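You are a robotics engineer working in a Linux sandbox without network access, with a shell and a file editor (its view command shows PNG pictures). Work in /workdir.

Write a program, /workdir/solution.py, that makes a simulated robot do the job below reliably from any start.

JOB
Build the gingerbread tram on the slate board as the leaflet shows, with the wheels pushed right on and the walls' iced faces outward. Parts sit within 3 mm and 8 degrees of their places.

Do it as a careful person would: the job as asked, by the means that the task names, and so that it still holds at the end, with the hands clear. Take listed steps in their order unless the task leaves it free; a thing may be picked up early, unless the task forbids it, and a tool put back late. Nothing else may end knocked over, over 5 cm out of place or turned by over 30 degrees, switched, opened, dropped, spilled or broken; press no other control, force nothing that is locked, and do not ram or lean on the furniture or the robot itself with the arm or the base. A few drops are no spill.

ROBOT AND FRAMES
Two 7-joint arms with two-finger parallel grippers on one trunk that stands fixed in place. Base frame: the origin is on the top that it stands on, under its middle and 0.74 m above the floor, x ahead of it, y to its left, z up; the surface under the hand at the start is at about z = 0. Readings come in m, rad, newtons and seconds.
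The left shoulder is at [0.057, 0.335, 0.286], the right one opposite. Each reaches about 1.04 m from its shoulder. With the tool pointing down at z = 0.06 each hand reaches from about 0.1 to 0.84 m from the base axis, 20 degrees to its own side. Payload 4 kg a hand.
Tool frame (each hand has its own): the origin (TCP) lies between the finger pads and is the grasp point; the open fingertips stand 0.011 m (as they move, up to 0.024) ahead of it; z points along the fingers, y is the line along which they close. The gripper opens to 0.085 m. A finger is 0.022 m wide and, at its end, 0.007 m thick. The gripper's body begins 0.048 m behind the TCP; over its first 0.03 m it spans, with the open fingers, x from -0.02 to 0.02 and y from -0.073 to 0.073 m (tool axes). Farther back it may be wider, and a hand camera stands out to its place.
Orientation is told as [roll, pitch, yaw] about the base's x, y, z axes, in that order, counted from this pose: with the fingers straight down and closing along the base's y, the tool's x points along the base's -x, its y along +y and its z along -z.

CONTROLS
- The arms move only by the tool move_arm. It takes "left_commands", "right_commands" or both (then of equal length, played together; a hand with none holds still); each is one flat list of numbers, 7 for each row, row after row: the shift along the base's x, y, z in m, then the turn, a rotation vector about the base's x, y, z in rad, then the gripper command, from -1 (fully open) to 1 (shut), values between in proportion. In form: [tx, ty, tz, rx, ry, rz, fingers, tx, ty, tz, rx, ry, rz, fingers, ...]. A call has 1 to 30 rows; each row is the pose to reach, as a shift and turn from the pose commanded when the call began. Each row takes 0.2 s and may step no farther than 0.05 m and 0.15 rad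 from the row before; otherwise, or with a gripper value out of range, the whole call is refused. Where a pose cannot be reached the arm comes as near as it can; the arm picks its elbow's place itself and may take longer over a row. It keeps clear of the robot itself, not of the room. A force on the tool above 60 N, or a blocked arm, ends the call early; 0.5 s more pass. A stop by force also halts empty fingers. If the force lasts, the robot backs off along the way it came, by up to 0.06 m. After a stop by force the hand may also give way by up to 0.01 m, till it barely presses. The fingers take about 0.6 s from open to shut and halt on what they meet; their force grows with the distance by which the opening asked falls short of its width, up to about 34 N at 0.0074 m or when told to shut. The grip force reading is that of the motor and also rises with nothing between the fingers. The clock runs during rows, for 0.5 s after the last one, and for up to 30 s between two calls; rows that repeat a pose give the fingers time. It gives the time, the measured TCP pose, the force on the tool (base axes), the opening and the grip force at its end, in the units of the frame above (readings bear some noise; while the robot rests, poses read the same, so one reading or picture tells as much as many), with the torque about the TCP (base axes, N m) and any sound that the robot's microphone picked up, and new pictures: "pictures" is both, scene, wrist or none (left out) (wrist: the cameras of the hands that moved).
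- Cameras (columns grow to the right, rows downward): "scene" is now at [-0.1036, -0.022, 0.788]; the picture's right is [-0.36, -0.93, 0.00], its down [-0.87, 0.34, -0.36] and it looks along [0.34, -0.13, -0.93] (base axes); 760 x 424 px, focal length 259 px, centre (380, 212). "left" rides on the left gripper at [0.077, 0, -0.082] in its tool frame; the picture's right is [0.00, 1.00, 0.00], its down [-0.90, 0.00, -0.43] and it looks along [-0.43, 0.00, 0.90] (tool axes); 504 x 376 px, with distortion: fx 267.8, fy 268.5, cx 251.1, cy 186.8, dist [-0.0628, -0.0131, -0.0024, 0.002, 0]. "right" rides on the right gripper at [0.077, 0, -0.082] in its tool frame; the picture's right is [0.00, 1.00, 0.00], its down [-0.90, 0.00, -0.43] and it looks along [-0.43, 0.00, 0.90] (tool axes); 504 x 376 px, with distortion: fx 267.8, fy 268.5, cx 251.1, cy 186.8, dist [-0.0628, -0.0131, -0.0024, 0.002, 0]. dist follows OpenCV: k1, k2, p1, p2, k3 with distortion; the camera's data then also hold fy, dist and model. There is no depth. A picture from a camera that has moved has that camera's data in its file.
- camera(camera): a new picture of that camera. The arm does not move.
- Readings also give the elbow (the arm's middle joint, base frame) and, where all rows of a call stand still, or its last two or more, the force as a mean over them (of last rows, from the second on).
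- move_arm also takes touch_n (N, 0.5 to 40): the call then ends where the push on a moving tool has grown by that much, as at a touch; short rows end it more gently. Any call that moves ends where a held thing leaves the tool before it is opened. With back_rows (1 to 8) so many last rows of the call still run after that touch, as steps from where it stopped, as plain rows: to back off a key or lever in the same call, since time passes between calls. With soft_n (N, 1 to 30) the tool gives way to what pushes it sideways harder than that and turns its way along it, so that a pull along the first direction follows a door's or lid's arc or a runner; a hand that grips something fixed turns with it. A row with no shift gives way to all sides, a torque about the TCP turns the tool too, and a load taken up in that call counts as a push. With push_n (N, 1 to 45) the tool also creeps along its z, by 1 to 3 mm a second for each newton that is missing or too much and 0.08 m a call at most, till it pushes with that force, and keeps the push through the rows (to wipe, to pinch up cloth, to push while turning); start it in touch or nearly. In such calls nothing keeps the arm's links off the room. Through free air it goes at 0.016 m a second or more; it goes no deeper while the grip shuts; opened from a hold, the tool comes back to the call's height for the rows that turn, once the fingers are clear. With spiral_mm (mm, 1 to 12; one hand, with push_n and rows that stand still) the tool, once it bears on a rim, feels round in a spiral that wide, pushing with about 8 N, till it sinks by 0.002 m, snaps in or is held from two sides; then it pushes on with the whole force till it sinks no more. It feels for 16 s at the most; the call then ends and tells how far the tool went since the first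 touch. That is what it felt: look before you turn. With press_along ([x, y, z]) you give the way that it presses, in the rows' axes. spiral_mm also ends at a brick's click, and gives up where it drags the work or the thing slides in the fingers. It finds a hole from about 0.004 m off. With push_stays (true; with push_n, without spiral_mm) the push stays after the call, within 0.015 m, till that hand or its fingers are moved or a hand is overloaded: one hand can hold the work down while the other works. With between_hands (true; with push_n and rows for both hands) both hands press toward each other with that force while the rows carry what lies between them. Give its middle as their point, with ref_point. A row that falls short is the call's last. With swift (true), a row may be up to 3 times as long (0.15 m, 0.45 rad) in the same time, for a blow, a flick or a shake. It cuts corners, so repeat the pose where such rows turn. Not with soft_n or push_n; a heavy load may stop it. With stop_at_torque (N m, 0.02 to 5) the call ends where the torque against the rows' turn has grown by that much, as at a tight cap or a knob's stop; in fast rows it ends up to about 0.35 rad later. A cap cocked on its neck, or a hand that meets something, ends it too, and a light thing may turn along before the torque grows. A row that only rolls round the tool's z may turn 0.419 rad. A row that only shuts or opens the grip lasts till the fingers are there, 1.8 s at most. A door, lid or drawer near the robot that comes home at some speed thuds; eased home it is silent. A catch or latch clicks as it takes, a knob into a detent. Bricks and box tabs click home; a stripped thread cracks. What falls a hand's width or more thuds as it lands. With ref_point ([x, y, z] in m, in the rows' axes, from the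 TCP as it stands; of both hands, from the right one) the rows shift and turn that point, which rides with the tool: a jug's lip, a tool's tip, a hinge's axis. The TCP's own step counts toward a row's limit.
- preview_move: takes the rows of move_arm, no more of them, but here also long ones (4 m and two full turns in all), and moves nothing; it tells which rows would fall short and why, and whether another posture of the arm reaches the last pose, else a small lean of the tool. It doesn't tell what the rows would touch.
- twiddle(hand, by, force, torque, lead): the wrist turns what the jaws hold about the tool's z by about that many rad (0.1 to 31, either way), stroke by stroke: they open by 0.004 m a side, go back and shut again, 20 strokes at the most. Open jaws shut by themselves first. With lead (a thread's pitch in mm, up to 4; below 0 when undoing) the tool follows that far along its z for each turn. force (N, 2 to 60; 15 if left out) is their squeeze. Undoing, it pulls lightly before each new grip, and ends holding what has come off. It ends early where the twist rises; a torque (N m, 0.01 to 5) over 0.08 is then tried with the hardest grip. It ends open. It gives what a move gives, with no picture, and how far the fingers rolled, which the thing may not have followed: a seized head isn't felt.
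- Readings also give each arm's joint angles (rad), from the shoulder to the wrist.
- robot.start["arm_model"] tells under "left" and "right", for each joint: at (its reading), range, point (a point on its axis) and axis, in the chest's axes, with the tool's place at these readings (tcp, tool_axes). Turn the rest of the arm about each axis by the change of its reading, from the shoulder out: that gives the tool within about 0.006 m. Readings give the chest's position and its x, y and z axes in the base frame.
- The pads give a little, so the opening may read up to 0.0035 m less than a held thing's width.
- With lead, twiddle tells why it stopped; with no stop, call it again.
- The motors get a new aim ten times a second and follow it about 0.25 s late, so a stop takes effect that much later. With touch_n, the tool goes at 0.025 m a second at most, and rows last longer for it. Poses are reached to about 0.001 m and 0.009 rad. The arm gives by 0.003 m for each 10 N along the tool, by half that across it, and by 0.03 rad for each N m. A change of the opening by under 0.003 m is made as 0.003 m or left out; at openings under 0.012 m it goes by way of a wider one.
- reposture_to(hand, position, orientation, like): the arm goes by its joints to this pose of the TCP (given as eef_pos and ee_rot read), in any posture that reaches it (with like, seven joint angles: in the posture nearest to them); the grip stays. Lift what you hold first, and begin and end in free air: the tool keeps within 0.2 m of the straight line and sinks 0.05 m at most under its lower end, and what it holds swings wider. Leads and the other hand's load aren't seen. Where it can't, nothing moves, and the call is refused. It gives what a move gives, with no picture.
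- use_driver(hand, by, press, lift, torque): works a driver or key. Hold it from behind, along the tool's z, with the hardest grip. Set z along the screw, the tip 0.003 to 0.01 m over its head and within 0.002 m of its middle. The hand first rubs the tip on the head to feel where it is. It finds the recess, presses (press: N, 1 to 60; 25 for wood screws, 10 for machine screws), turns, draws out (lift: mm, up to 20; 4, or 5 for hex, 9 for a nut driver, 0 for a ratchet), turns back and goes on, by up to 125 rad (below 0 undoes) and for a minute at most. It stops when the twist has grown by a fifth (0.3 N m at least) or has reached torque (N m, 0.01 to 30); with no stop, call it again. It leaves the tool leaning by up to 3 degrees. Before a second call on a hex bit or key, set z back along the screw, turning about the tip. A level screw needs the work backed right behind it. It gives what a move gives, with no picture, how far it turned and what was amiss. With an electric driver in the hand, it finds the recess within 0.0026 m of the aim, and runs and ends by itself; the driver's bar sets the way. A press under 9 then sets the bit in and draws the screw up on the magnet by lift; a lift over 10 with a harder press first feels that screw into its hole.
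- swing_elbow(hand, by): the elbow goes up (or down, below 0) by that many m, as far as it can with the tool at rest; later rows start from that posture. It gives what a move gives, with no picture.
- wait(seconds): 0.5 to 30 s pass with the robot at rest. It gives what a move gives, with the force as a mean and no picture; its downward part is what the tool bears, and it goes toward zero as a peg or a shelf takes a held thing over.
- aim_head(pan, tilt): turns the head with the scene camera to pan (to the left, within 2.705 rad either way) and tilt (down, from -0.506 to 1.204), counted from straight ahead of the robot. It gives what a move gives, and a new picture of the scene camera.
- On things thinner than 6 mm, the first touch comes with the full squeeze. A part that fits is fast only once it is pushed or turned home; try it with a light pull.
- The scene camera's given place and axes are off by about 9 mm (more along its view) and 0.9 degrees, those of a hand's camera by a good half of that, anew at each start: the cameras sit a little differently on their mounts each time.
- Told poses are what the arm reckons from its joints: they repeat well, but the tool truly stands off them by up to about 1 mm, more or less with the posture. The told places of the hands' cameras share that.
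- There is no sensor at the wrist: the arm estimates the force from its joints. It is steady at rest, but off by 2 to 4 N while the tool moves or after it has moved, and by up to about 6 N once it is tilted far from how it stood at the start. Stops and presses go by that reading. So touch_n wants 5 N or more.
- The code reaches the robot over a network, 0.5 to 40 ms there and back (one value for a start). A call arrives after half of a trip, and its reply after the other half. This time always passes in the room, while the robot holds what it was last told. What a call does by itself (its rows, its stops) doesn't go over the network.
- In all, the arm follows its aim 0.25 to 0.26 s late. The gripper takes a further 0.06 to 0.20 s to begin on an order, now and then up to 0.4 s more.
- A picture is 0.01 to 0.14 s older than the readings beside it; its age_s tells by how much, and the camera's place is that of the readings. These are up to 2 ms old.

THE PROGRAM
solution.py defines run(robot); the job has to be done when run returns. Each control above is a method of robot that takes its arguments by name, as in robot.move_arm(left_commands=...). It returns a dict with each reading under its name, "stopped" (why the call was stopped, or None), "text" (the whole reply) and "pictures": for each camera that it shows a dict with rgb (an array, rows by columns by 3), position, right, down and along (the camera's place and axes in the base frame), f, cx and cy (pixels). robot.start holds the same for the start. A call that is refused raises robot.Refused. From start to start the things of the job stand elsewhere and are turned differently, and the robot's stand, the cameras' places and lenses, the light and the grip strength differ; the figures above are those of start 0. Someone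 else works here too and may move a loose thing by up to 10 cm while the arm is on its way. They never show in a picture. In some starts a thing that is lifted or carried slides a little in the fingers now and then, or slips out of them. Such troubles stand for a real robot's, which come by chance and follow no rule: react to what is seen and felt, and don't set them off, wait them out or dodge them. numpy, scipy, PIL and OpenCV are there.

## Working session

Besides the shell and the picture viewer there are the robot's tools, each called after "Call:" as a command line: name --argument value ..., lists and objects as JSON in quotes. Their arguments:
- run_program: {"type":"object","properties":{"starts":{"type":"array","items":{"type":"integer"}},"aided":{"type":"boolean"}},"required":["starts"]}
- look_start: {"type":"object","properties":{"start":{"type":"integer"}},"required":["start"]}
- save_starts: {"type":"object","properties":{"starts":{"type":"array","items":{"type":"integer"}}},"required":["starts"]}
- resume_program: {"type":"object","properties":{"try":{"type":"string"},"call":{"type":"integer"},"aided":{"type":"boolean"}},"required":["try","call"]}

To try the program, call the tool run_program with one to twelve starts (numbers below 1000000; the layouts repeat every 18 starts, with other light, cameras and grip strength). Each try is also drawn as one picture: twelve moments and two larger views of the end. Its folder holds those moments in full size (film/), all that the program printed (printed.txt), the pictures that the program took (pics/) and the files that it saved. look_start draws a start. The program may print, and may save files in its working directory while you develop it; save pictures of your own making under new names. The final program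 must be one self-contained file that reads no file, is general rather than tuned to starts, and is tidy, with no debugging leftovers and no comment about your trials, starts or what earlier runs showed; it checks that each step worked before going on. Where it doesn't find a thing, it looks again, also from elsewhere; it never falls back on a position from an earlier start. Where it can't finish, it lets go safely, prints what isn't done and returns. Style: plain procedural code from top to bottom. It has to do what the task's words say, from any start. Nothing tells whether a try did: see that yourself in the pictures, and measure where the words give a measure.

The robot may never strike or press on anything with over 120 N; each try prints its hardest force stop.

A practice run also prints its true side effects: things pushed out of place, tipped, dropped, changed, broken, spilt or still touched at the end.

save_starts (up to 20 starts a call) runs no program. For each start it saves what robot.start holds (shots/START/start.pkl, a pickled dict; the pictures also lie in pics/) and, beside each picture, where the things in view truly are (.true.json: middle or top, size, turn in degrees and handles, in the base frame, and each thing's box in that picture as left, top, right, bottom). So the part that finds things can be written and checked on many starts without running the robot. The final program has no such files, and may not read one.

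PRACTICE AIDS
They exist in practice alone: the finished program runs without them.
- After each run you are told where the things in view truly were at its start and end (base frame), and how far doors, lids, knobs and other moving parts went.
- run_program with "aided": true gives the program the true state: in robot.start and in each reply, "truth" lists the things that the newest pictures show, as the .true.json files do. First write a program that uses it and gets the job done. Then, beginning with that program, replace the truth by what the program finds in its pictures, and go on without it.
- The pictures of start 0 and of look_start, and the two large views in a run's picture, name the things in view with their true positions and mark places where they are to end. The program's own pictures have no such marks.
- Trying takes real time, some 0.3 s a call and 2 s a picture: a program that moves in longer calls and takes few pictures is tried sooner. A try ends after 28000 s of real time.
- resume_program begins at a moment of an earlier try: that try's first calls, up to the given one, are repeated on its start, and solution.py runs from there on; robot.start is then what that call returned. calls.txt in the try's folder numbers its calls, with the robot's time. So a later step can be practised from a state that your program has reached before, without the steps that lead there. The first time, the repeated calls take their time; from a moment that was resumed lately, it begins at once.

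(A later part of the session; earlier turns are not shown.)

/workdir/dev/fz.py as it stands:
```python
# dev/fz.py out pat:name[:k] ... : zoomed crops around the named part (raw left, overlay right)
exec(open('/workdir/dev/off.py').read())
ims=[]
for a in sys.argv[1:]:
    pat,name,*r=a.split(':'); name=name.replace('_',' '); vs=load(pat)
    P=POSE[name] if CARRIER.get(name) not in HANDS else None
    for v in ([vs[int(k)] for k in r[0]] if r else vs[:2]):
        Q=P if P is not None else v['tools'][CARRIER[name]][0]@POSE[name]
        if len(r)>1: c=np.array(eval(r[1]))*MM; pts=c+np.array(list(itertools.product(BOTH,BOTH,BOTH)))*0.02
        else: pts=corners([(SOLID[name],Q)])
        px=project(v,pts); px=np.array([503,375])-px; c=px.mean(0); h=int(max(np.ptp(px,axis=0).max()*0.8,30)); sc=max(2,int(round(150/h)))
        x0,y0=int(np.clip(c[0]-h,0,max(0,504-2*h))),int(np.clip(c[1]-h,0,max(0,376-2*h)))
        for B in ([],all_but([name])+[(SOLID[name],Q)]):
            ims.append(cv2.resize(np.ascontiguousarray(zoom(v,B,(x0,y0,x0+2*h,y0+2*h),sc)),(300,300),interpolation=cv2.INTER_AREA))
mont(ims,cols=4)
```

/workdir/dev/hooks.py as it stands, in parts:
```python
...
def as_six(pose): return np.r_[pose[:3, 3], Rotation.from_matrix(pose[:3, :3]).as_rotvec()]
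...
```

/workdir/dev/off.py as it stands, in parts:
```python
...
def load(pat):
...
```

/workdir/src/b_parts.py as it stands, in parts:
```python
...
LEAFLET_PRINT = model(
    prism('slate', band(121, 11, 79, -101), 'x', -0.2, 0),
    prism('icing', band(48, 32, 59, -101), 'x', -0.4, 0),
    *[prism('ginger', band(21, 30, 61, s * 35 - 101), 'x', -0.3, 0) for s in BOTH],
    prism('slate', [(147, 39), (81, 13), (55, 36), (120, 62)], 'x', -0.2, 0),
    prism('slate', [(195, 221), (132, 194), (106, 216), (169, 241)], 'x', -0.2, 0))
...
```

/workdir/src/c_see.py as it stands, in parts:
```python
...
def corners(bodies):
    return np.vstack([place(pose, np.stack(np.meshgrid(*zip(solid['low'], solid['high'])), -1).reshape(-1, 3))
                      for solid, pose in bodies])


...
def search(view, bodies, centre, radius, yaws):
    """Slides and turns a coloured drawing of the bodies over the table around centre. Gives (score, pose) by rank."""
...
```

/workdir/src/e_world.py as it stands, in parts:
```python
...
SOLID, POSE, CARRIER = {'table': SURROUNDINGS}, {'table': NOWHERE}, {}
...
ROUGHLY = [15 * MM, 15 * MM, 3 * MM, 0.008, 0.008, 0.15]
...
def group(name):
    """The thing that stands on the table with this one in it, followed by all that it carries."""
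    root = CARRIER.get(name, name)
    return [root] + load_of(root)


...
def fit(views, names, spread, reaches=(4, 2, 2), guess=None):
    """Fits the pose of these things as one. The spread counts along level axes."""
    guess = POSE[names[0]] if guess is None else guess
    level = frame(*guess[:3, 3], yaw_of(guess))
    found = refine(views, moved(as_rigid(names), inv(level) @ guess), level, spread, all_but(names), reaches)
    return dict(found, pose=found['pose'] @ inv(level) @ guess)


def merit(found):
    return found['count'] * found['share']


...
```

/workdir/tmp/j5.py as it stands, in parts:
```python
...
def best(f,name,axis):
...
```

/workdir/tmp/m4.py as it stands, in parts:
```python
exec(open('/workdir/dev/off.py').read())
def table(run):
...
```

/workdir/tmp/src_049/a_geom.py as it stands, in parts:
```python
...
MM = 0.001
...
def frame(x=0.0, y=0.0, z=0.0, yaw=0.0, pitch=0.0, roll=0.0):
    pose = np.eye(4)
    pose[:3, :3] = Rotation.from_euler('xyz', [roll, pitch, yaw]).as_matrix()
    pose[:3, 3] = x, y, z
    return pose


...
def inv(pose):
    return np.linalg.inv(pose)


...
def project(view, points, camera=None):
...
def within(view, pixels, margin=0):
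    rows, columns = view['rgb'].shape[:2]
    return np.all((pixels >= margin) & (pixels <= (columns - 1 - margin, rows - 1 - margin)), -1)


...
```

```bash
cd /workdir; cut -c1-200 runs/050_start148/log.txt | tail -30; ls runs/050_start148/pics | tail -8
```

```text
[20 76/55]   spot board [ 3.88 -2.29 -6.53 -4.8   4.56 -0.53] 0.995 776
[25 86/60]   spot board [ 1.75  5.01 -6.97 -3.66 -5.58  1.27] 0.975 812
[25 86/61] calibrate left [ 1.65  0.52 -6.68 -3.91  3.95  0.77 -2.25 -1.88 -0.   -1.73 -1.27  0.67] 0.170 3005
[30 96/66]   spot board [ 12.02 -10.23   3.35  -5.71  -4.47  -0.06] 0.987 617
[34 113/75]   spot board [-17.29  -3.     2.61  -9.88   6.07   1.22] 0.996 922
[39 121/81]   spot board [-7.05 15.58  2.69  1.97  8.97 -0.97] 0.992 875
[44 131/88]   spot board [ 21.98   5.45   4.47   4.42 -10.03   0.81] 0.973 743
[44 131/88] calibrate right [ 4.1  -8.9  -1.97 11.    7.03  3.77 -9.24 -9.25  0.   -1.8  -0.42 -0.53] 0.138 3149
[47 139/92]   spot board [11.87  3.4  -1.07 -3.22 -2.87 -9.34] 0.993 134
[47 139/107] guess floor 0.745 [ 179.65 -213.6 ]
[51 152/127]   spot floor [ -1.73  -1.42  -0.18  -1.33  -0.57 -21.8 ] 0.933 224
[51 152/143] guess roof 0.677 [ 346.63 -240.  ]
[51 152/144]   spot roof [-0.04  0.37  0.39 -1.04 -1.26 16.17] 0.971 471
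[51 152/187] guess side wall holder 0.540 [ 443.91 -244.88]
[51 152/188]   spot side wall holder [  0.35  -2.33  -1.24  -2.54   1.22 -54.09] 0.921 701
[51 152/189]   spot side wall holder [ -0.26   2.57  -1.61   3.14   0.82 -52.83] 0.776 492
[51 152/223] guess end wall holder 0.535 [415.93 319.63]
[55 179/246]   spot end wall holder [-1.36 -1.93  1.14 -1.78  2.58 70.36] 0.784 291
[55 179/247]   spot end wall holder [ 1.39  1.86  1.14  1.5  -2.93 70.2 ] 0.896 277
[55 179/275] guess wheel holder 0.508 [293.03 259.89]
[55 179/275]   spot wheel holder [ -5.12   2.43  -1.91   0.73   4.97 -82.59] 0.938 211
[55 179/295] guess pantograph holder 0.549 [214.44 408.52]
[55 179/296]   spot pantograph holder [-2.69  1.81 -1.88  2.87 -2.96 -3.62] 0.973 144
[55 179/305] guess sign 1 0.743 [213. 104.]
[55 179/305]   spot sign 1 [-0.8   1.23 -2.72  0.68 -1.69 55.78] 1.000 57
[55 179/305]   shows sign 1 0.801
[55 179/317] guess sign 2 0.723 [196.5 159.5]
[55 179/317]   spot sign 2 [  2.28  -0.01  -3.14   1.18   0.65 -99.04] 0.933 56
[55 179/317]   shows sign 2 0.815
[55 179/328] guess leaflet 0.533 [  91.97 -524.1 ]
056_right.json
056_right.png
060_scene.json
060_scene.png
065_left.json
065_left.png
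070_left.json
070_left.png
```

```bash
cd /workdir; for r in 049 050; do for d in runs/${r}_start*; do echo "$(basename $d) $(grep -hE 'guess leaflet|spot leaflet' $d/log.txt | sed -E 's/^\[[^]]*\]//; s/ +/ /g; s/spot leaflet \[[^]]*\]/spot/; s/guess leaflet/g/' | tr '\n' ';' | cut -c1-200)"; done; done
```

```text
049_start132  g 0.593 [400. 91.6]; spot 0.881 126;
049_start133  g 0.539 [560. 104.92]; spot 0.901 145;
049_start134  g 0.565 [584.99 142.48]; spot 0.902 129;
049_start135  g 0.578 [609.98 55.01]; spot 0.936 146;
049_start136  g 0.602 [ 560. -176.51]; spot 0.903 112;
049_start137  g 0.560 [547.29 176.43]; spot 0.932 151;
049_start138  g 0.601 [585.03 -29.93]; spot 0.918 135;
049_start139  g 0.596 [597.26 -42.74]; spot 0.941 128;
049_start140  g 0.593 [572.43 67.57]; spot 0.925 149;
049_start141  g 0.602 [584.81 30.37]; spot 0.876 134;
049_start142  g 0.582 [597.27 6.97]; spot 0.900 108;
049_start143  g 0.588 [584.98 -42.53]; spot 0.914 106;
050_start144  g 0.585 [572.45 55.09]; spot 0.908 108;
050_start145  g 0.562 [609.89 5.17]; spot 0.917 144;
050_start146  g 0.607 [560. 17.77]; spot 0.896 121;
050_start147  g 0.589 [535.19 -92.41]; spot 0.917 143;
050_start148  g 0.533 [ 91.97 -524.1 ];
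050_start149  g 0.577 [585.18 -29.65]; spot 0.856 131;
050_start150  g 0.611 [400. 91.63]; spot 0.887 133;
050_start151  g 0.540 [ -4.09 -176.93]; spot 0.343 46; g 0.528 [560. 117.37]; spot 0.900 117;
050_start152  g 0.579 [572.48 142.39]; spot 0.926 112;
050_start153  g 0.573 [609.57 55.21]; spot 0.913 116;
050_start154  g 0.591 [ 560. -154.62]; spot 0.928 128;
050_start155  g 0.520 [547.56 154.64]; spot 0.888 119;
```

```bash
cd /workdir; grep -nE "DROP|TROUBLE|fallen|drag|grip side wall 2|stray" runs/050_start145/log.txt | sed -E 's/ +/ /g; s/ \[\(.*//' | cut -c1-200; ls runs/050_start145/*fallen.pkl; python dev/fz.py '050_start145/s3*side_wall_2_fallen:side_wall_2:01' '050_start145/s5*side_wall_2_fallen:side_wall_2:01'
```

```text
122:[214 464/592] DROP short floor
159:[278 583/709] DROP short end wall 2
184:[319 658/809] grip side wall 2 ('right', 0, 0, 0, 0, 0) 0.058 True [ 0. 0. 62.97]
190:[338 694/840] DROP side wall 2 move_arm [420.3 61.2 233.7] board [ -0.55 -39.62 234.43]
191:[338 694/840] TROUBLE side wall 2 the held thing left the tool (harness)
192:[354 721/913] stray [460.92 61.2 15. ] 0.606
193:[367 744/965] stray [463.92 62.7 15. ] 0.638
194:[367 744/986] fallen side wall 2 (0.84, 764) [466.76 66.74 11.23] up [-0. -0.93 -0.37]
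196:[367 744/991] drag side wall 2 left 0.629 [23.99 0.03 -0. ] [40.11 29.85 0. ] 0.000
197:[374 776/1005] dragged [47.4 35.48 0.08] [2.2, 2.2, -0.3] None
198:[375 778/1006] TROUBLE side wall 2 the side wall 2 was hemmed in
199:[388 798/1045] stray [463.88 62.82 15. ] 0.620
200:[401 820/1103] stray [463.88 64.32 15. ] 0.640
201:[401 820/1125] fallen side wall 2 (0.85, 783) [466.8 66.66 11.16] up [-0. -0.93 -0.37]
203:[401 820/1147] drag side wall 2 left 0.629 [23.99 0.03 -0. ] [40.14 29.81 0. ] 0.000
204:[408 854/1161] dragged [47.49 35.22 0.08] [0.8, 1.9, -0.6] None
205:[409 856/1162] TROUBLE side wall 2 the side wall 2 was hemmed in
206:[422 877/1220] stray [463.91 62.76 15. ] 0.621
207:[435 898/1266] stray [463.91 64.26 15. ] 0.639
208:[435 898/1295] fallen side wall 2 (0.81, 747) [466.62 66.7 11.48] up [-0. -0.93 -0.37]
210:[435 898/1310] drag side wall 2 left 0.629 [23.99 0.03 -0. ] [40.06 29.92 0. ] 0.000
211:[442 934/1325] dragged [46.9 35.69 0.3 ] [0.6, 2.7, -1.0] None
212:[443 936/1326] TROUBLE side wall 2 the side wall 2 was hemmed in
213:[456 956/1372] stray [463.74 62.73 15. ] 0.619
214:[469 978/1431] stray [463.74 64.23 15. ] 0.640
215:[469 978/1462] fallen side wall 2 (0.83, 772) [466.71 66.71 11.26] up [-0. -0.93 -0.37]
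217:[469 978/1473] drag side wall 2 left 0.629 [23.99 0.03 -0. ] [40.12 29.84 0. ] 0.000
218:[476 1014/1488] dragged [47.16 34.71 -0.12] [0.0, 2.2, -0.9] None
219:[477 1016/1489] TROUBLE side wall 2 the side wall 2 was hemmed in
220:[490 1036/1548] stray [463.83 62.79 15. ] 0.620
221:[503 1059/1607] stray [463.83 64.29 15. ] 0.639
222:[503 1059/1631] fallen side wall 2 (0.83, 771) [466.72 66.67 11.27] up [-0. -0.93 -0.36]
224:[503 1059/1645] drag side wall 2 left 0.629 [23.99 0.03 -0. ] [40.1 29.87 0. ] 0.000
225:[510 1094/1658] dragged [47.26 35.28 0.34] [-0.4, 2.1, -1.0] None
226:[511 1096/1659] TROUBLE side wall 2 the side wall 2 was hemmed in
227:[524 1116/1719] stray [463.81 62.73 15. ] 0.617
228:[537 1140/1785] stray [463.81 64.23 15. ] 0.640
229:[537 1140/1816] fallen side wall 2 (0.83, 769) [466.66 66.7 11.36] up [-0. -0.93 -0.36]
231:[537 1140/1830] drag side wall 2 left 0.629 [23.99 0.03 -0. ] [40.12 29.84 0. ] 0.000
232:[544 1174/1843] dragged [47.13 35.22 0.24] [-0.1, 2.2, 0.0] None
233:[545 1176/1844] TROUBLE side wall 2 the side wall 2 was hemmed in
runs/050_start145/s367_side_wall_2_fallen.pkl
runs/050_start145/s401_side_wall_2_fallen.pkl
runs/050_start145/s435_side_wall_2_fallen.pkl
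runs/050_start145/s469_side_wall_2_fallen.pkl
runs/050_start145/s503_side_wall_2_fallen.pkl
runs/050_start145/s537_side_wall_2_fallen.pkl
```

View /workdir/tmp/a.png

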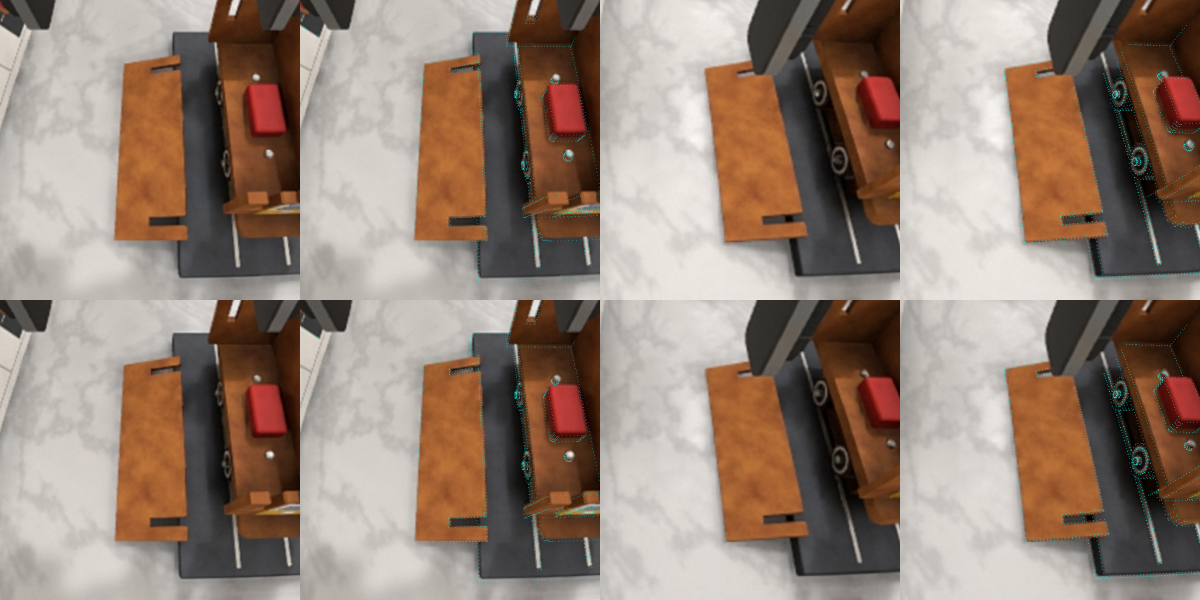

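```bash
cd /workdir; for s in 150 151; do echo == $s; awk '/grip pantograph/{p=1} p' runs/050_start$s/log.txt | grep -E "DROP|TROUBLE|fallen|drag|grip|stray|width|firmer|CHECK|PRESS|caught|pushed|glance|is home" | sed -E 's/ +/ /g; s/ \[\(.*//' | cut -c1-170 | head -70; done; ls runs/050_start150/*around.jpg | tail -22 | head -3
```

```text
== 150
[714 1537/2129] grip pantograph ('right', 0, 1, 30, 0, 180) 2.404 True [ 6.99 0. 36.1 ]
[725 1568/2141] width 5.900 9.400 [0.7, -0.3, -0.3]
[727 1570/2142] firmer 5.600 28.900
[736 1584/2152] DROP pantograph move_arm [ 401.1 -160.4 346. ] board [-124.44 -113.94 347.98]
[736 1584/2152] TROUBLE pantograph the held thing left the tool (harness)
[786 1694/2251] stray [321.88 -15.62 105. ] 0.023
[799 1720/2273] stray [287.38 -89.12 135. ] 0.020
[799 1720/2277] fallen pantograph (0.43, 25) [287.8 -98.78 113.3 ] up [-0.17 -0.21 -0.96]
[807 1746/2293] stray [287.5 25. 135. ] 0.034
[841 1812/2347] TROUBLE pantograph the pantograph is nowhere to be seen
[879 1896/2410] stray [310.62 -37.5 27. ] 0.021
[892 1916/2430] stray [303.12 -37.5 15. ] 0.020
[892 1916/2435] fallen pantograph (1.0, 17) [302.91 -40.46 22.76] up [-0.72 -0.47 0.51]
[902 1948/2456] stray [325. -53.12 69. ] 0.030
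[916 1975/2477] stray [308.5 -36.62 27. ] 0.024
[916 1975/2481] fallen pantograph (0.74, 17) [302.61 -41.74 24.39] up [0.58 0.5 0.64]
[925 2002/2498] stray [287.5 25. 135. ] 0.033
[959 2068/2552] TROUBLE pantograph the pantograph is nowhere to be seen
== 151
[838 1872/2624] grip pantograph ('left', 0, 1, 0, 0, 0) 0.416 True [ 0. 0. 37.97]
[848 1897/2633] width 4.700 35.800 [-0.2, -1.7, 0.6]
[853 1916/2646] DROP pantograph reposture_to [285.7 126.9 269.5] board [ 0.83 91.56 270.4 ]
[853 1916/2646] TROUBLE pantograph the held thing left the tool (harness)
[866 1931/2661] stray [282.58 126.9 27. ] 0.178
[880 1967/2686] stray [281.07 126.9 27. ] 0.231
[880 1967/2690] fallen pantograph (0.68, 303) [285.68 128.82 27.18] up [0.01 0. 1. ]
[880 1967/2690] is home pantograph -120.387 95.662
[880 1967/2692] grip pantograph ('right', 2, 0, 0, 0, 180) 1.045 True [ 0. 0. 32.16]
[886 1989/2698] glance pantograph [ 0.09 -1. -0.62 -16.99 -0.34 1.29] 0.731 117
[889 1993/2700] width 48.900 13.900 [0.5, -0.4, 1.5]
[901 2012/2717] pushed [0.07 0.19 8.17] [1.9, -0.7, 7.3]
[902 2012/2719] caught pantograph [8.24 8.24] [0.27 0.27] 0.012
[903 2016/2725] pushed [0.38 2.18 7.39] [1.6, -2.0, 4.5]
[910 2026/2735] pushed [ 0.65 -0.12 6.9 ] [0.6, -1.2, 7.0]
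[911 2026/2737] caught pantograph [6.93 6.93] [0.64 0.64] 0.010
[912 2030/2744] pushed [0.69 2.8 6.1 ] [-0.3, -1.8, 5.5]
[920 2042/2754] pushed [-0.26 -0.93 5.64] [-0.8, -1.3, 4.3]
[921 2042/2756] caught pantograph [5.76 5.76] [0.66 0.66] 0.004
[922 2046/2760] pushed [0.59 1.66 5.57] [0.5, -1.0, 2.7]
[930 2057/2769] pushed [ 0.29 -0.34 4.95] [0.6, -1.3, 3.4]
[931 2057/2771] caught pantograph [5.04 5.04] [1.56 1.56] 0.010
[932 2062/2778] pushed [0.25 0.15 4.8 ] [0.7, -1.1, 3.1]
[940 2073/2788] pushed [-0.05 0.88 4.67] [0.2, -1.4, 2.3]
[941 2073/2790] caught pantograph [4.68 4.68] [1.35 1.35] 0.010
[942 2077/2795] pushed [1.58 2.23 4.27] [-0.3, -2.1, 2.5]
[950 2089/2804] pushed [0.54 0.32 4.64] [1.3, -1.5, 0.5]
[951 2089/2806] caught pantograph [4.64 4.64] [0.57 0.57] 0.009
[952 2093/2810] pushed [-0.59 0.97 3.81] [1.4, -1.6, 3.1]
[958 2098/2816] CHECK pantograph [ 0.13 1.23 -4.41 -112.47 5.91 -5.22] 0.224 30 False
[958 2098/2816] TROUBLE pantograph the pantograph does not sit in its place
[974 2131/2840] stray [282.35 98.2 21. ] 0.342
[974 2131/2840] stray [204.22 32.57 27. ] 0.058
[988 2168/2864] stray [285.35 116.2 3. ] 0.390
[988 2168/2868] fallen pantograph (0.81, 235) [284.46 106.6 11.84] up [-0. -0.88 0.47]
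[988 2168/2869] is home pantograph -130.097 82.654
[988 2168/2871] grip pantograph ('left', 4, 1, 60, 8.3, 180) 4.262 False [ 0. 22.96 -2.33]
[995 2200/2882] glance pantograph [ -0.45 0.58 1.65 -23.54 5.83 -6.53] 0.789 131
[998 2204/2884] width 15.100 20.600 [0.8, -0.7, -0.1]
[1001 2208/2890] second grip ('right', 2, 1, 15, 0, 180) 1.486 1.138
[1011 2229/2903] width 45.500 0.000 [0.6, -1.9, 1.5]
[1013 2231/2904] firmer 40.800 0.100
[1015 2234/2906] TROUBLE pantograph the fingers have missed the pantograph
[1018 2235/2910] second grip ('right', 2, 1, 15, 0, 180) 1.486 1.149
[1029 2258/2925] width 45.500 0.200 [0.3, -2.0, 0.5]
[1031 2260/2926] firmer 40.800 0.000
[1033 2263/2927] TROUBLE pantograph the fingers have missed the pantograph
[1041 2282/2942] grip pantograph ('right', 1, 0, 75, 0, 180) 4.304 False [ 3.47 20.61 23.29]
[1049 2302/2950] TROUBLE pantograph the pantograph is not as expected
[1064 2334/2970] stray [282.73 113.95 3. ] 0.296
[1064 2334/2970] stray [195.22 35.82 45. ] 0.030
[1077 2354/2988] stray [282.73 100.45 21. ] 0.408
[1077 2354/2988] stray [288.73 -4.55 27. ] 0.025
[1077 2354/2992] fallen pantograph (0.58, 196) [285.07 104.76 10.36] up [ 0.19 -0.9 0.4 ]
[1077 2354/2992] is home pantograph -130.736 81.212
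[1077 2354/2999] drag pantograph right 0.770 [21.53 1.55 23.12] [76. 38.07 0. ] 0.349
[1085 2402/3015] dragged [84.01 41.67 -0.25] [-0.5, -1.9, 0.7] None
[1086 2404/3016] TROUBLE pantograph the pantograph was hemmed in
[1098 2432/3038] stray [282.68 100.56 21. ] 0.308
[1112 2468/3066] stray [284.18 115.56 3. ] 0.340
[1112 2468/3070] fallen pantograph (0.55, 168) [283.09 106.33 11.71] up [ 0.22 -0.89 0.41]
[1112 2468/3071] is home pantograph -129.481 82.774
[1112 2468/3074] grip pantograph ('right', 1, 1, 75, 0, 180) 4.643 False [ 3.47 20.61 23.29]
[1118 2491/3082] glance pantograph [ -0.01 0.2 0.42 -37.01 -3. -20.46] 0.348 62
[1121 2494/3083] width 37.200 10.600 [1.1, -1.7, 1.5]
[1124 2498/3090] second grip ('left', 2, 1, 0, 0, 180) 0.745 1.252
[1134 2519/3103] width 45.500 0.200 [0.1, -1.0, 1.0]
[1136 2521/3104] firmer 41.100 2.900
[1138 2524/3105] TROUBLE pantograph the fingers have missed the pantograph
runs/050_start150/s527_around.jpg
runs/050_start150/s605_around.jpg
runs/050_start150/s614_around.jpg
```

```bash
cd /workdir; for s in 155 151; do echo == $s; awk '/grip roof/{p=1} /grip sign 1/{p=0} p' runs/050_start$s/log.txt | grep -E "DROP|TROUBLE|fallen|drag|grip|width|firmer|CHECK|PRESS|caught|SLID|is home" | sed -E 's/ +/ /g; s/ \[\(.*//' | cut -c1-130 | head -64; done; ls runs/050_start151/*panto*.pkl | tr '\n' ' ' | sed 's/runs.050_start151.//g'
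```

```text
== 155
[412 889/1208] grip roof ('left', 0, 1, 0, 0, 180) 0.659 True [ 0. 0. 29.82]
[423 917/1222] width 29.500 5.800 [-3.9, -1.6, -1.9]
[425 919/1223] firmer 29.500 10.700
[432 931/1233] DROP roof move_arm [364.2 -23.9 216. ] board [ -0.67 -84.53 216.8 ]
[432 931/1233] TROUBLE roof the held thing left the tool (harness)
[462 1006/1370] fallen roof (0.93, 782) [361.23 -17.58 16.52] up [-0. 0.59 -0.81]
[462 1006/1371] is home roof -90.603 84.541
[462 1006/1384] grip roof ('right', 2, 0, 180, 0, 180) 5.709 False [-45. 0. -16.02]
[472 1046/1398] width 55.400 5.300 [-0.1, -0.8, -0.6]
[474 1048/1400] firmer 54.700 17.700
[477 1052/1442] second grip ('left', 0, 0, 0, 0, 180) 0.350 3.922
[499 1097/1474] width 29.200 3.100 [-1.4, 1.4, -3.7]
[501 1099/1475] firmer 28.100 13.100
[509 1117/1494] SLID roof [ 0.2 -0.11 7.76 0.25 -0.64 2.48] 0.659 278 0.561 1
[515 1129/1537] SLID roof [ 0.89 -1.44 -7.05 1.08 -1.72 -1.59] 0.645 457 0.532 2
[519 1137/1572] caught roof [15.68 15.87] [0.85 0.76] 0.005
[527 1151/1622] caught roof [15.39 15.15] [0.87 0.88] 0.005
[535 1166/1666] caught roof [15.41 15.07] [1.81 1.78] 0.006
[544 1181/1723] caught roof [15.41 15.15] [0.7 0.65] 0.006
[555 1199/1768] caught roof [15.64 15.86] [1.67 1.54] 0.002
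[564 1214/1811] caught roof [14.69 14.71] [1.12 1.1 ] 0.002
[571 1225/1847] caught roof [15.91 15.59] [2.36 2.35] 0.004
[579 1239/1889] caught roof [15.69 15.6 ] [1.7 1.66] 0.003
[580 1245/1894] TROUBLE roof the roof does not go in
[587 1252/1905] SLID roof [-0.87 1.52 6.49 -0.66 2.17 1.7 ] 0.648 272 0.588 1
[598 1274/1954] SLID roof [ 0.01 -1.05 -6.34 0.7 -1.38 -2.65] 0.640 444 0.510 2
[598 1274/1955] caught roof [14.92 14.63] [1.32 1.53] 0.004
[606 1288/1985] caught roof [15.87 15.73] [0.23 0.2 ] 0.003
[616 1304/2018] caught roof [16. 15.51] [1.49 1.48] 0.004
[623 1314/2043] caught roof [16.04 15.93] [0.54 0.52] 0.001
[632 1328/2063] caught roof [15.79 15.66] [1.64 1.62] 0.002
[643 1344/2092] caught roof [16.05 15.89] [0.59 0.58] 0.004
[654 1359/2118] caught roof [16.13 15.9 ] [2.49 2.5 ] 0.003
[665 1374/2138] caught roof [16.07 15.92] [2.07 2.03] 0.006
[666 1378/2142] TROUBLE roof the roof does not go in
[675 1391/2160] drag roof right 0.208 [-48.15 -0. 9.99] [24.1 6.64 0. ] 0.000
[683 1417/2172] dragged [32.4 9.24 0.23] [-2.2, -0.5, -1.7] None
[684 1419/2173] TROUBLE roof the roof was hemmed in
[711 1487/2238] fallen roof (0.74, 1227) [391.76 -21.54 18.24] up [ 0. -0.33 0.95]
[711 1487/2238] is home roof -106.250 91.372
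[711 1487/2240] grip roof ('right', 0, 1, 0, 0, 180) 1.001 True [ 0. 0. 29.82]
[721 1523/2253] width 28.800 2.200 [-0.2, -1.7, 0.9]
[723 1525/2255] firmer 28.400 15.200
[735 1545/2278] SLID roof [ 0.75 -0.76 -2.64 3.54 28.89 -5.16] 0.649 522 0.496 2
[741 1554/2290] caught roof [15.39 16.82] [1.13 0.41] 0.014
[748 1564/2309] SLID roof [-0.26 2.42 -0.19 -0.96 -0.03 2.6 ] 0.606 484 0.542 2
[748 1564/2310] caught roof [15.54 14.87] [1.35 1.17] 0.009
[760 1583/2338] caught roof [16.53 16.17] [1.85 1.87] 0.007
[767 1597/2362] caught roof [16.21 14.92] [0.79 1.08] 0.011
[778 1615/2386] caught roof [15.51 15.08] [1.68 1.76] 0.003
[789 1633/2414] caught roof [16. 15.59] [1.19 1.1 ] 0.004
[800 1651/2445] caught roof [16.34 15.68] [3.67 3.69] 0.005
[811 1670/2471] caught roof [16.25 15.79] [1.58 1.55] 0.005
[812 1675/2477] TROUBLE roof the roof does not go in
[819 1683/2486] SLID roof [ -1.33 -1.88 4.53 1.79 -39.89 -0.66] 0.620 302 0.475 1
[832 1705/2515] SLID roof [ 1.27 1.13 -4.17 -2.07 -0.15 0.28] 0.645 489 0.474 2
[832 1705/2516] caught roof [15.01 14.81] [1.57 1.65] 0.003
[839 1719/2543] caught roof [16.09 15.95] [0.58 0.59] 0.004
[848 1734/2567] caught roof [16.18 15.65] [1.62 1.63] 0.006
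[855 1746/2587] caught roof [16.2 16.03] [0.88 0.65] 0.007
[863 1758/2607] caught roof [15.26 14.79] [1.6 2.13] 0.009
[873 1772/2630] caught roof [16.02 15.87] [1.56 1.79] 0.003
[883 1787/2653] caught roof [16.31 15.94] [2.64 2.72] 0.006
[893 1801/2675] caught roof [16.33 15.95] [1.82 1.83] 0.007
== 151
[573 1282/2131] grip roof ('left', 0, 0, 15, 0, 0) 1.509 True [ 5. 0. 31.66]
[584 1332/2148] width 29.600 5.200 [1.7, -0.7, 0.0]
[586 1334/2149] firmer 29.100 18.300
[590 1341/2153] DROP roof move_arm [ 249.5 -362.4 269.9] board [ -38.05 -395.4 272.49]
[590 1341/2153] TROUBLE roof the held thing left the tool (harness)
[617 1399/2211] fallen roof (0.26, 469) [ 252.19 -371.76 23.23] up [-0.03 -0.61 0.79]
[628 1431/2239] fallen roof (0.16, 181) [ 123.71 -328.65 15.48] up [0.01 0.31 0.95]
[663 1528/2302] fallen roof (0.09, 7) [ 99.42 -367.33 142.47] up [0.8 0.32 0.5 ]
[677 1548/2328] fallen roof (0.91, 2039) [ 255.86 -365.06 9.43] up [0. 0. 1.]
[677 1548/2328] is home roof -113.973 401.071
[677 1548/2345] grip roof ('right', 0, 1, 15, 0, 180) 1.455 True [ 5. 0. 31.66]
[686 1586/2357] width 29.600 5.900 [1.1, -0.2, 1.9]
[688 1588/2358] firmer 29.100 17.600
[705 1617/2393] caught roof [14.1 7.79] [2.29 3.43] 0.055
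[707 1621/2398] TROUBLE roof the roof and its place are not both to be seen
[718 1640/2422] TROUBLE roof the roof and its place are not both to be seen
[726 1654/2458] grip roof ('left', 0, 1, 15, 0, 180) 1.499 True [ 5. 0. 31.66]
[737 1698/2472] width 29.600 10.100 [1.6, -0.1, 1.7]
[764 1731/2509] caught roof [7.63 7.11] [0.36 0.94] 0.007
[772 1748/2524] CHECK roof [-0.05 0.31 0.66 -6.62 0.49 -3.79] 0.973 1000 True
s1009_pantograph_meet.pkl s1016_pantograph_trouble.pkl s1027_pantograph_meet.pkl s1034_pantograph_trouble.pkl s1049_pantograph_unclear.pkl s1050_pantograph_trouble.pkl s1077_pantograph_close.pkl s1077_pantograph_fallen.pkl s1112_pantograph_close.pkl s1112_pantograph_fallen.pkl s1132_pantograph_meet.pkl s1139_pantograph_trouble.pkl s845_pantograph_pick.pkl s854_pantograph_trouble.pkl s880_pantograph_close.pkl s880_pantograph_fallen.pkl s899_pantograph_place.pkl s902_pantograph_place.pkl s905_pantograph_place.pkl s911_pantograph_place.pkl s914_pantograph_place.pkl s921_pantograph_place.pkl s924_pantograph_place.pkl s931_pantograph_place.pkl s934_pantograph_place.pkl s941_pantograph_place.pkl s945_pantograph_place.pkl s951_pantograph_place.pkl s958_pantograph_check.pkl s959_pantograph_trouble.pkl s988_pantograph_close.pkl s988_pantograph_fallen.pkl 
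```

```bash
cd /workdir; cat > tmp/m5.py <<'E'
import glob,re,numpy as np,collections
H={'wheel':[(28,5),(11,5)],'floor':[(54,5)]*3+[(10,5)],'end wall':[(74,5),(6,3),(6,3),(60,5),(60,5)],'side wall':[(6,3)]*6+[(60,5)]*4,'roof':[(30,2),(56,3),(56,3),(6,3)],'sign':[(34,2.5),(15,2.5),(18,2.5)],'pantograph':[(6,3),(39,5),(50,5),(51,5),(16,5),(6,3)]}
rows=collections.defaultdict(list)
for f in sorted(glob.glob('/workdir/runs/0[45][890]_start*/log.txt')):
    run=f.split('/')[-2]
    if run[:3] not in('048','049','050'): continue
    k=None
    for l in open(f):
        m=re.search(r"\] grip (\D+?)( \d)? \('(\w+)', (\d), ",l)
        if m: k=m[1]; r=int(m[4])
        m=re.search(r"\] second grip \('(\w+)', (\d), ",l)
        if m: r=int(m[2])
        m=re.search(r"\] width (\S+) (\S+)",l)
        if m: w1,F1=float(m[1]),float(m[2])
        m=re.search(r"\] firmer (\S+) (\S+)",l)
        if m:
            w,s=H[k][r]; o1=w-s; T=12.5 if run[:3]=='050' and k!='sign' else 8.5
            sq=max(w1-o1,1)*T/max(F1,2.5); o2=(w1+3)-sq if 0 else w1-sq
            rows[k,r].append((round(w1-o1,1),F1,round(o1-o2,1),float(m[2])))
for k,v in sorted(rows.items()):
    print(k); print('  ',' '.join('%.1f:%.0f +%.1f>%.0f |'%x for x in sorted(v,key=lambda x:x[2])))
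E
python tmp/m5.py
```

```text
('end wall', 0)
   3.7:10 +1.1>11 | 3.9:9 +1.7>14 | 3.9:8 +1.8>13 |
('floor', 0)
   4.3:10 +1.2>12 |
('pantograph', 0)
   3.0:10 +0.9>29 | 2.9:9 +1.0>29 | 2.9:9 +1.2>26 | 3.3:8 +1.6>22 |
('pantograph', 2)
   1.7:6 +0.6>6 | 4.5:9 +1.6>14 | 0.5:0 +4.5>0 | 0.5:0 +4.5>0 | 0.5:0 +4.5>3 |
('roof', 0)
   1.4:6 +0.5>8 | 1.5:6 +0.5>11 | 1.6:6 +0.5>8 | 1.5:6 +0.5>8 | 1.5:6 +0.5>8 | 1.7:6 +0.6>7 | 1.6:6 +0.6>12 | 1.6:6 +0.6>9 | 1.6:6 +0.7>8 | 1.7:6 +0.9>10 | 1.6:5 +1.0>10 | 1.6:5 +1.0>7 | 1.6:5 +1.0>11 | 1.6:5 +1.1>8 | 1.7:5 +1.2>10 | 1.5:4 +1.3>11 | 1.6:4 +1.4>10 | 1.7:4 +1.5>11 | 1.6:4 +1.6>12 | 1.6:4 +1.6>12 | 1.7:4 +1.6>12 | 1.5:6 +1.7>11 | 1.6:6 +1.8>15 | 1.6:6 +1.8>18 | 1.7:4 +2.0>10 | 1.5:5 +2.1>12 | 1.6:5 +2.2>18 | 1.7:6 +2.2>14 | 1.5:5 +2.3>10 | 1.2:4 +2.5>10 | 1.6:5 +2.7>14 | 1.5:4 +2.7>14 | 1.6:4 +2.8>16 | 1.6:3 +2.9>12 | 1.7:4 +3.2>14 | 1.7:4 +3.4>14 | 1.2:3 +3.6>13 | 1.5:3 +4.0>14 | 0.8:2 +4.2>15 |
('roof', 2)
   2.4:5 +3.3>18 |
('side wall', 0)
   1.9:9 +0.7>29 |
('sign', 0)
   2.2:7 +0.6>11 | 2.2:6 +0.7>12 | 2.1:6 +0.7>9 | 2.0:6 +0.7>9 | 2.0:6 +0.7>7 | 2.2:6 +0.8>12 | 2.2:6 +0.8>9 | 2.2:6 +0.9>10 | 2.1:6 +0.9>9 | 2.1:6 +0.9>8 | 2.1:6 +0.9>9 | 2.1:6 +0.9>8 | 2.1:6 +0.9>8 | 2.2:6 +1.0>8 | 2.1:6 +1.1>11 | 2.0:5 +1.1>12 | 2.1:6 +1.1>10 | 2.0:5 +1.1>11 | 2.0:6 +1.1>8 | 2.0:5 +1.2>9 | 2.0:5 +1.3>11 | 2.1:5 +1.3>9 | 2.0:5 +1.3>13 | 2.1:5 +1.4>12 | 2.5:5 +1.4>9 | 2.1:5 +1.5>11 | 2.0:5 +1.5>12 | 2.1:5 +1.6>11 | 2.2:5 +1.8>12 | 2.1:4 +2.2>10 | 2.1:4 +2.2>10 | 2.2:4 +2.9>12 | 2.2:3 +3.6>12 |
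('sign', 1)
   2.3:6 +1.1>8 |
('wheel', 0)
   3.5:10 +0.9>12 | 3.5:10 +1.0>20 | 3.5:10 +1.0>12 | 3.4:9 +1.1>11 | 3.4:9 +1.2>11 | 3.4:9 +1.3>14 | 3.8:9 +1.5>12 | 3.7:9 +1.5>14 | 3.4:9 +1.5>14 | 3.7:9 +1.6>14 | 3.5:8 +1.9>12 |
```

```bash
cd /workdir; python dev/fz.py '050_start151/s880_pantograph_fallen:pantograph:01' '050_start151/s899_pantograph_place:pantograph:0' '050_start151/s921_pantograph_place:pantograph:0' '050_start151/s951_pantograph_place:pantograph:0' '050_start151/s958_pantograph_check:pantograph:0:(284,34,150)' '050_start151/s988_pantograph_fallen:pantograph:01' '050_start151/s1009_pantograph_meet:pantograph:01' '050_start151/s1112_pantograph_fallen:pantograph:01'
```

```text
(no output)
```

View /workdir/tmp/a.png

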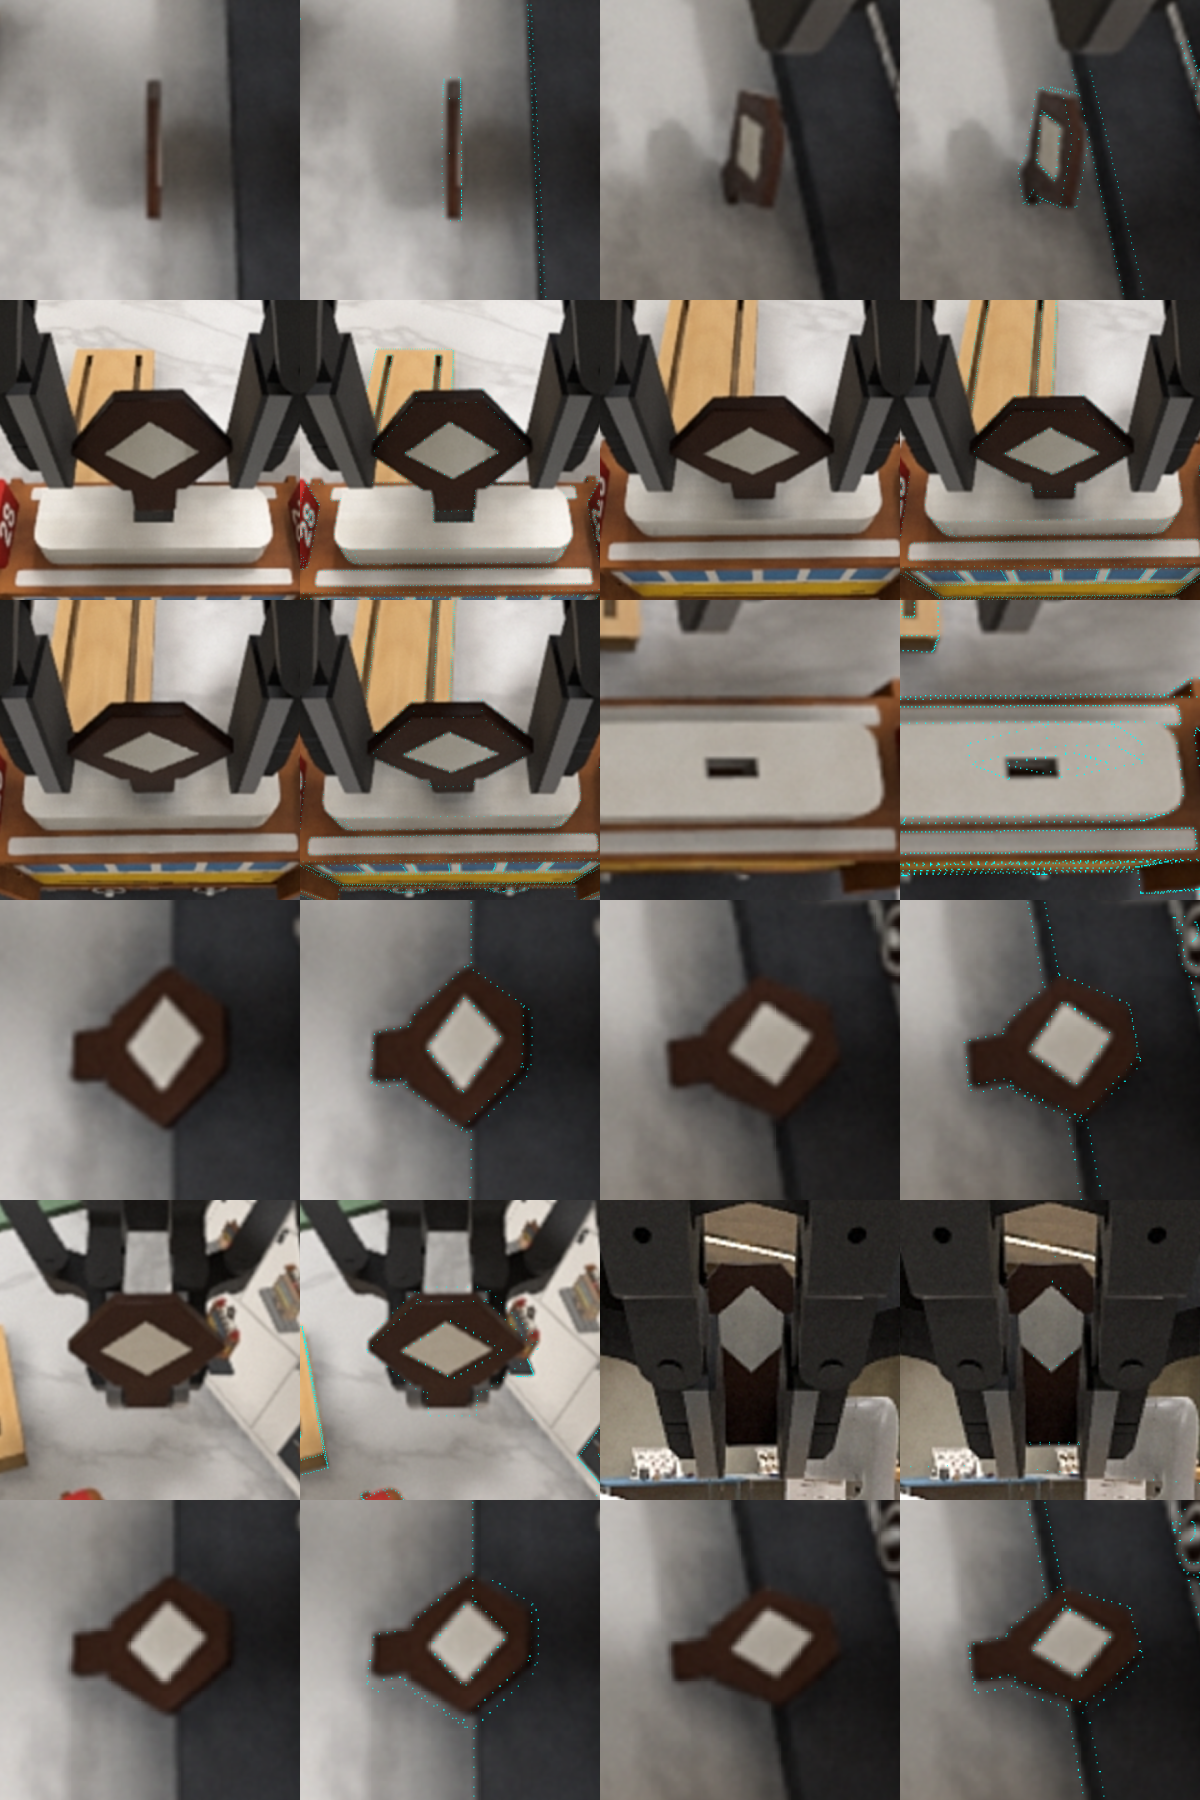

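```bash
cd /workdir; ls runs/050_start150/*around.pkl | sed 's/.*\///' | tr '\n' ' '; python dev/fz.py '050_start150/s761_around:pantograph:0123:(427,126,19)' 2>&1 | tail -1
```

```text
s185_around.pkl s197_around.pkl s256_around.pkl s265_around.pkl s291_around.pkl s300_around.pkl s369_around.pkl s382_around.pkl s515_around.pkl s527_around.pkl s605_around.pkl s614_around.pkl s751_around.pkl s764_around.pkl s777_around.pkl s786_around.pkl s799_around.pkl s807_around.pkl s820_around.pkl s830_around.pkl s841_around.pkl s853_around.pkl s866_around.pkl s879_around.pkl s892_around.pkl s902_around.pkl s916_around.pkl s925_around.pkl s938_around.pkl s948_around.pkl s959_around.pkl IndexError: list index out of range
```

```bash
cd /workdir; python dev/fz.py '050_start150/s764_around:pantograph:0123:(427,126,19)' '050_start150/s807_around:pantograph:01:(427,126,19)' 2>&1 | tail -1; python - <<'E'
import cv2,numpy as np
a=cv2.imread('/workdir/tmp/a.png'); b=cv2.imread('/workdir/runs/050_start150/s764_around.jpg')[:,:2016]
b=cv2.resize(b,(1200,448)); cv2.imwrite('/workdir/tmp/a.png',np.vstack([a,b]))
E
```

```text
(no output)
```

View /workdir/tmp/a.png

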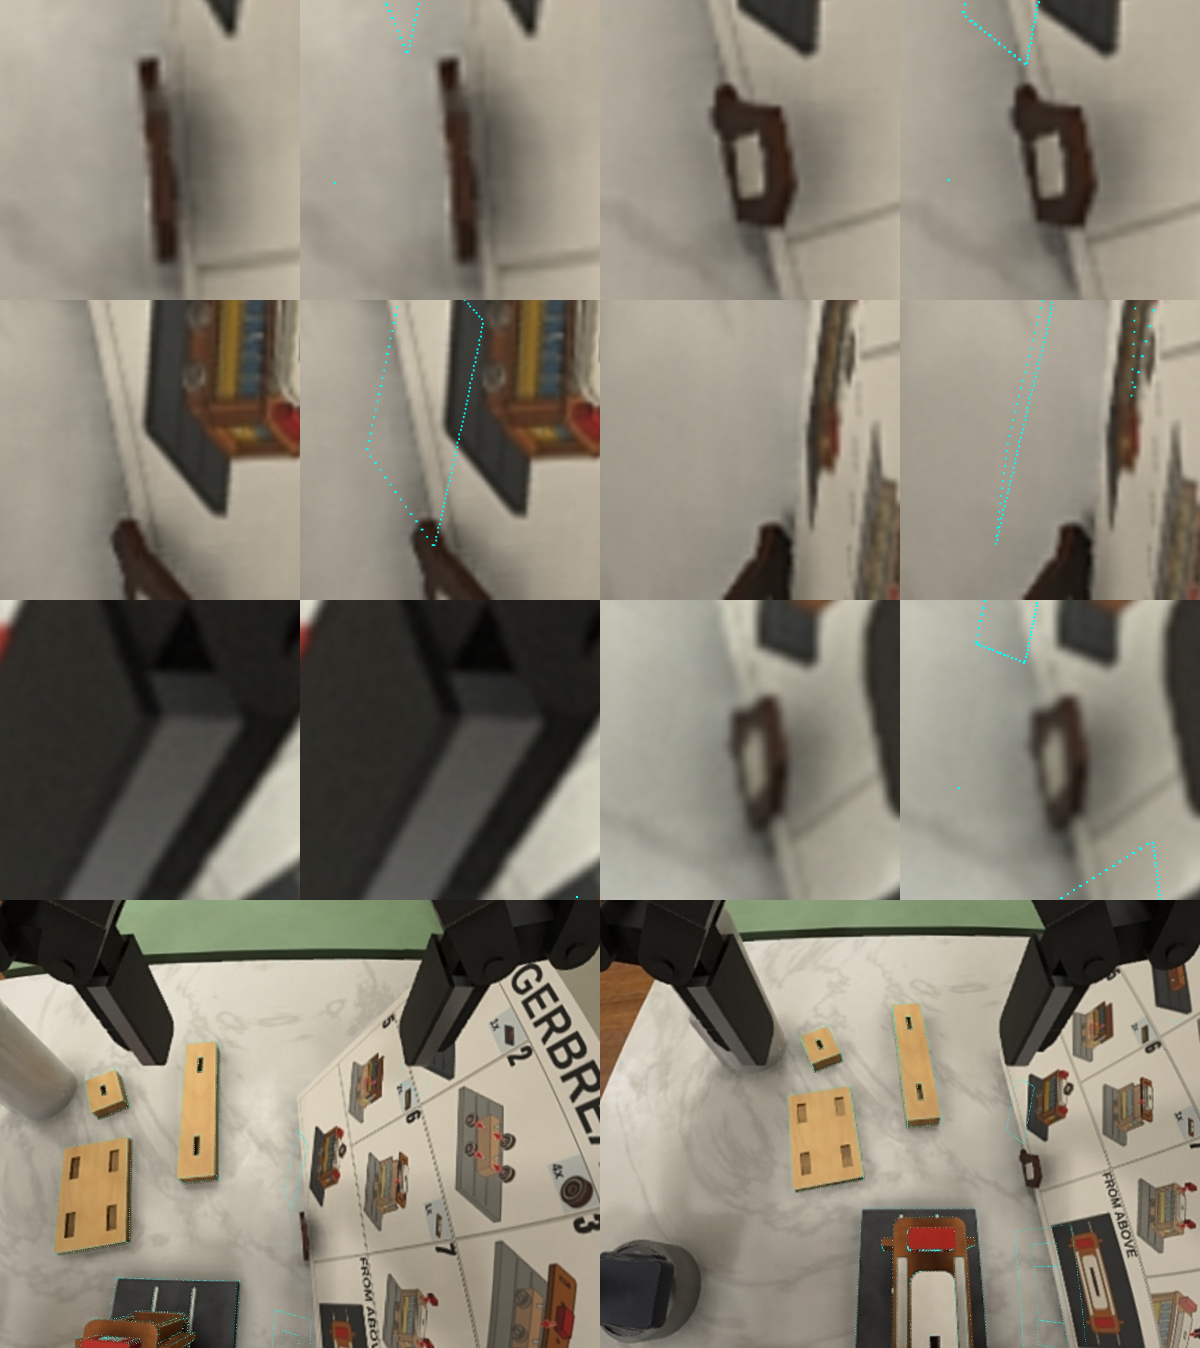

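```bash
cd /workdir; cat > tmp/m6.py <<'E'
exec(open('/workdir/dev/off.py').read())
def NOTE(*a): pass
for run in sys.argv[1:]:
    fs=sorted(glob.glob('/workdir/runs/'+run+'/s*.pkl'),key=lambda f:int(f.split('/')[-1][1:].split('_')[0]))
    out=[]
    for f in fs:
        if not any(k in f for k in('check','around','survey','_pick')): continue
        vs=load(f[len('/workdir/runs/'):-4]); names=group('leaflet'); best=None
        for v in vs[:2]:
            c=corners([(LEAFLET_PRINT,POSE['print'])])
            if within(v,project(v,c)).mean()<0.3: continue
            for dx in (0,0.015,0.03):
                r=fit([v],names,ROUGHLY,(10,6,3,2),POSE['leaflet']@frame(dx))
                if best is None or merit(r)>merit(best): best=r
        if best and best['share']>0.55 and best['count']>60:
            d=as_six(inv(POSE['leaflet'])@best['pose'])/MM
            out.append('%s:%.0f,%.0f,%.0f'%(f.split('/')[-1][1:-4].replace('_',''),d[0],d[1],d[5]))
    print(run,' '.join(out),flush=True)
E
python tmp/m6.py 050_start150
```

```text
050_start150 061survey:-3,-0,2 185around:1,-0,-5 197around:-0,0,1 382around:36,6,121 515around:39,5,116 764around:39,7,129 786around:35,9,132 807around:38,4,123 820around:36,6,120 866around:40,4,131 902around:35,9,132 925around:38,5,123 938around:36,6,120
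```

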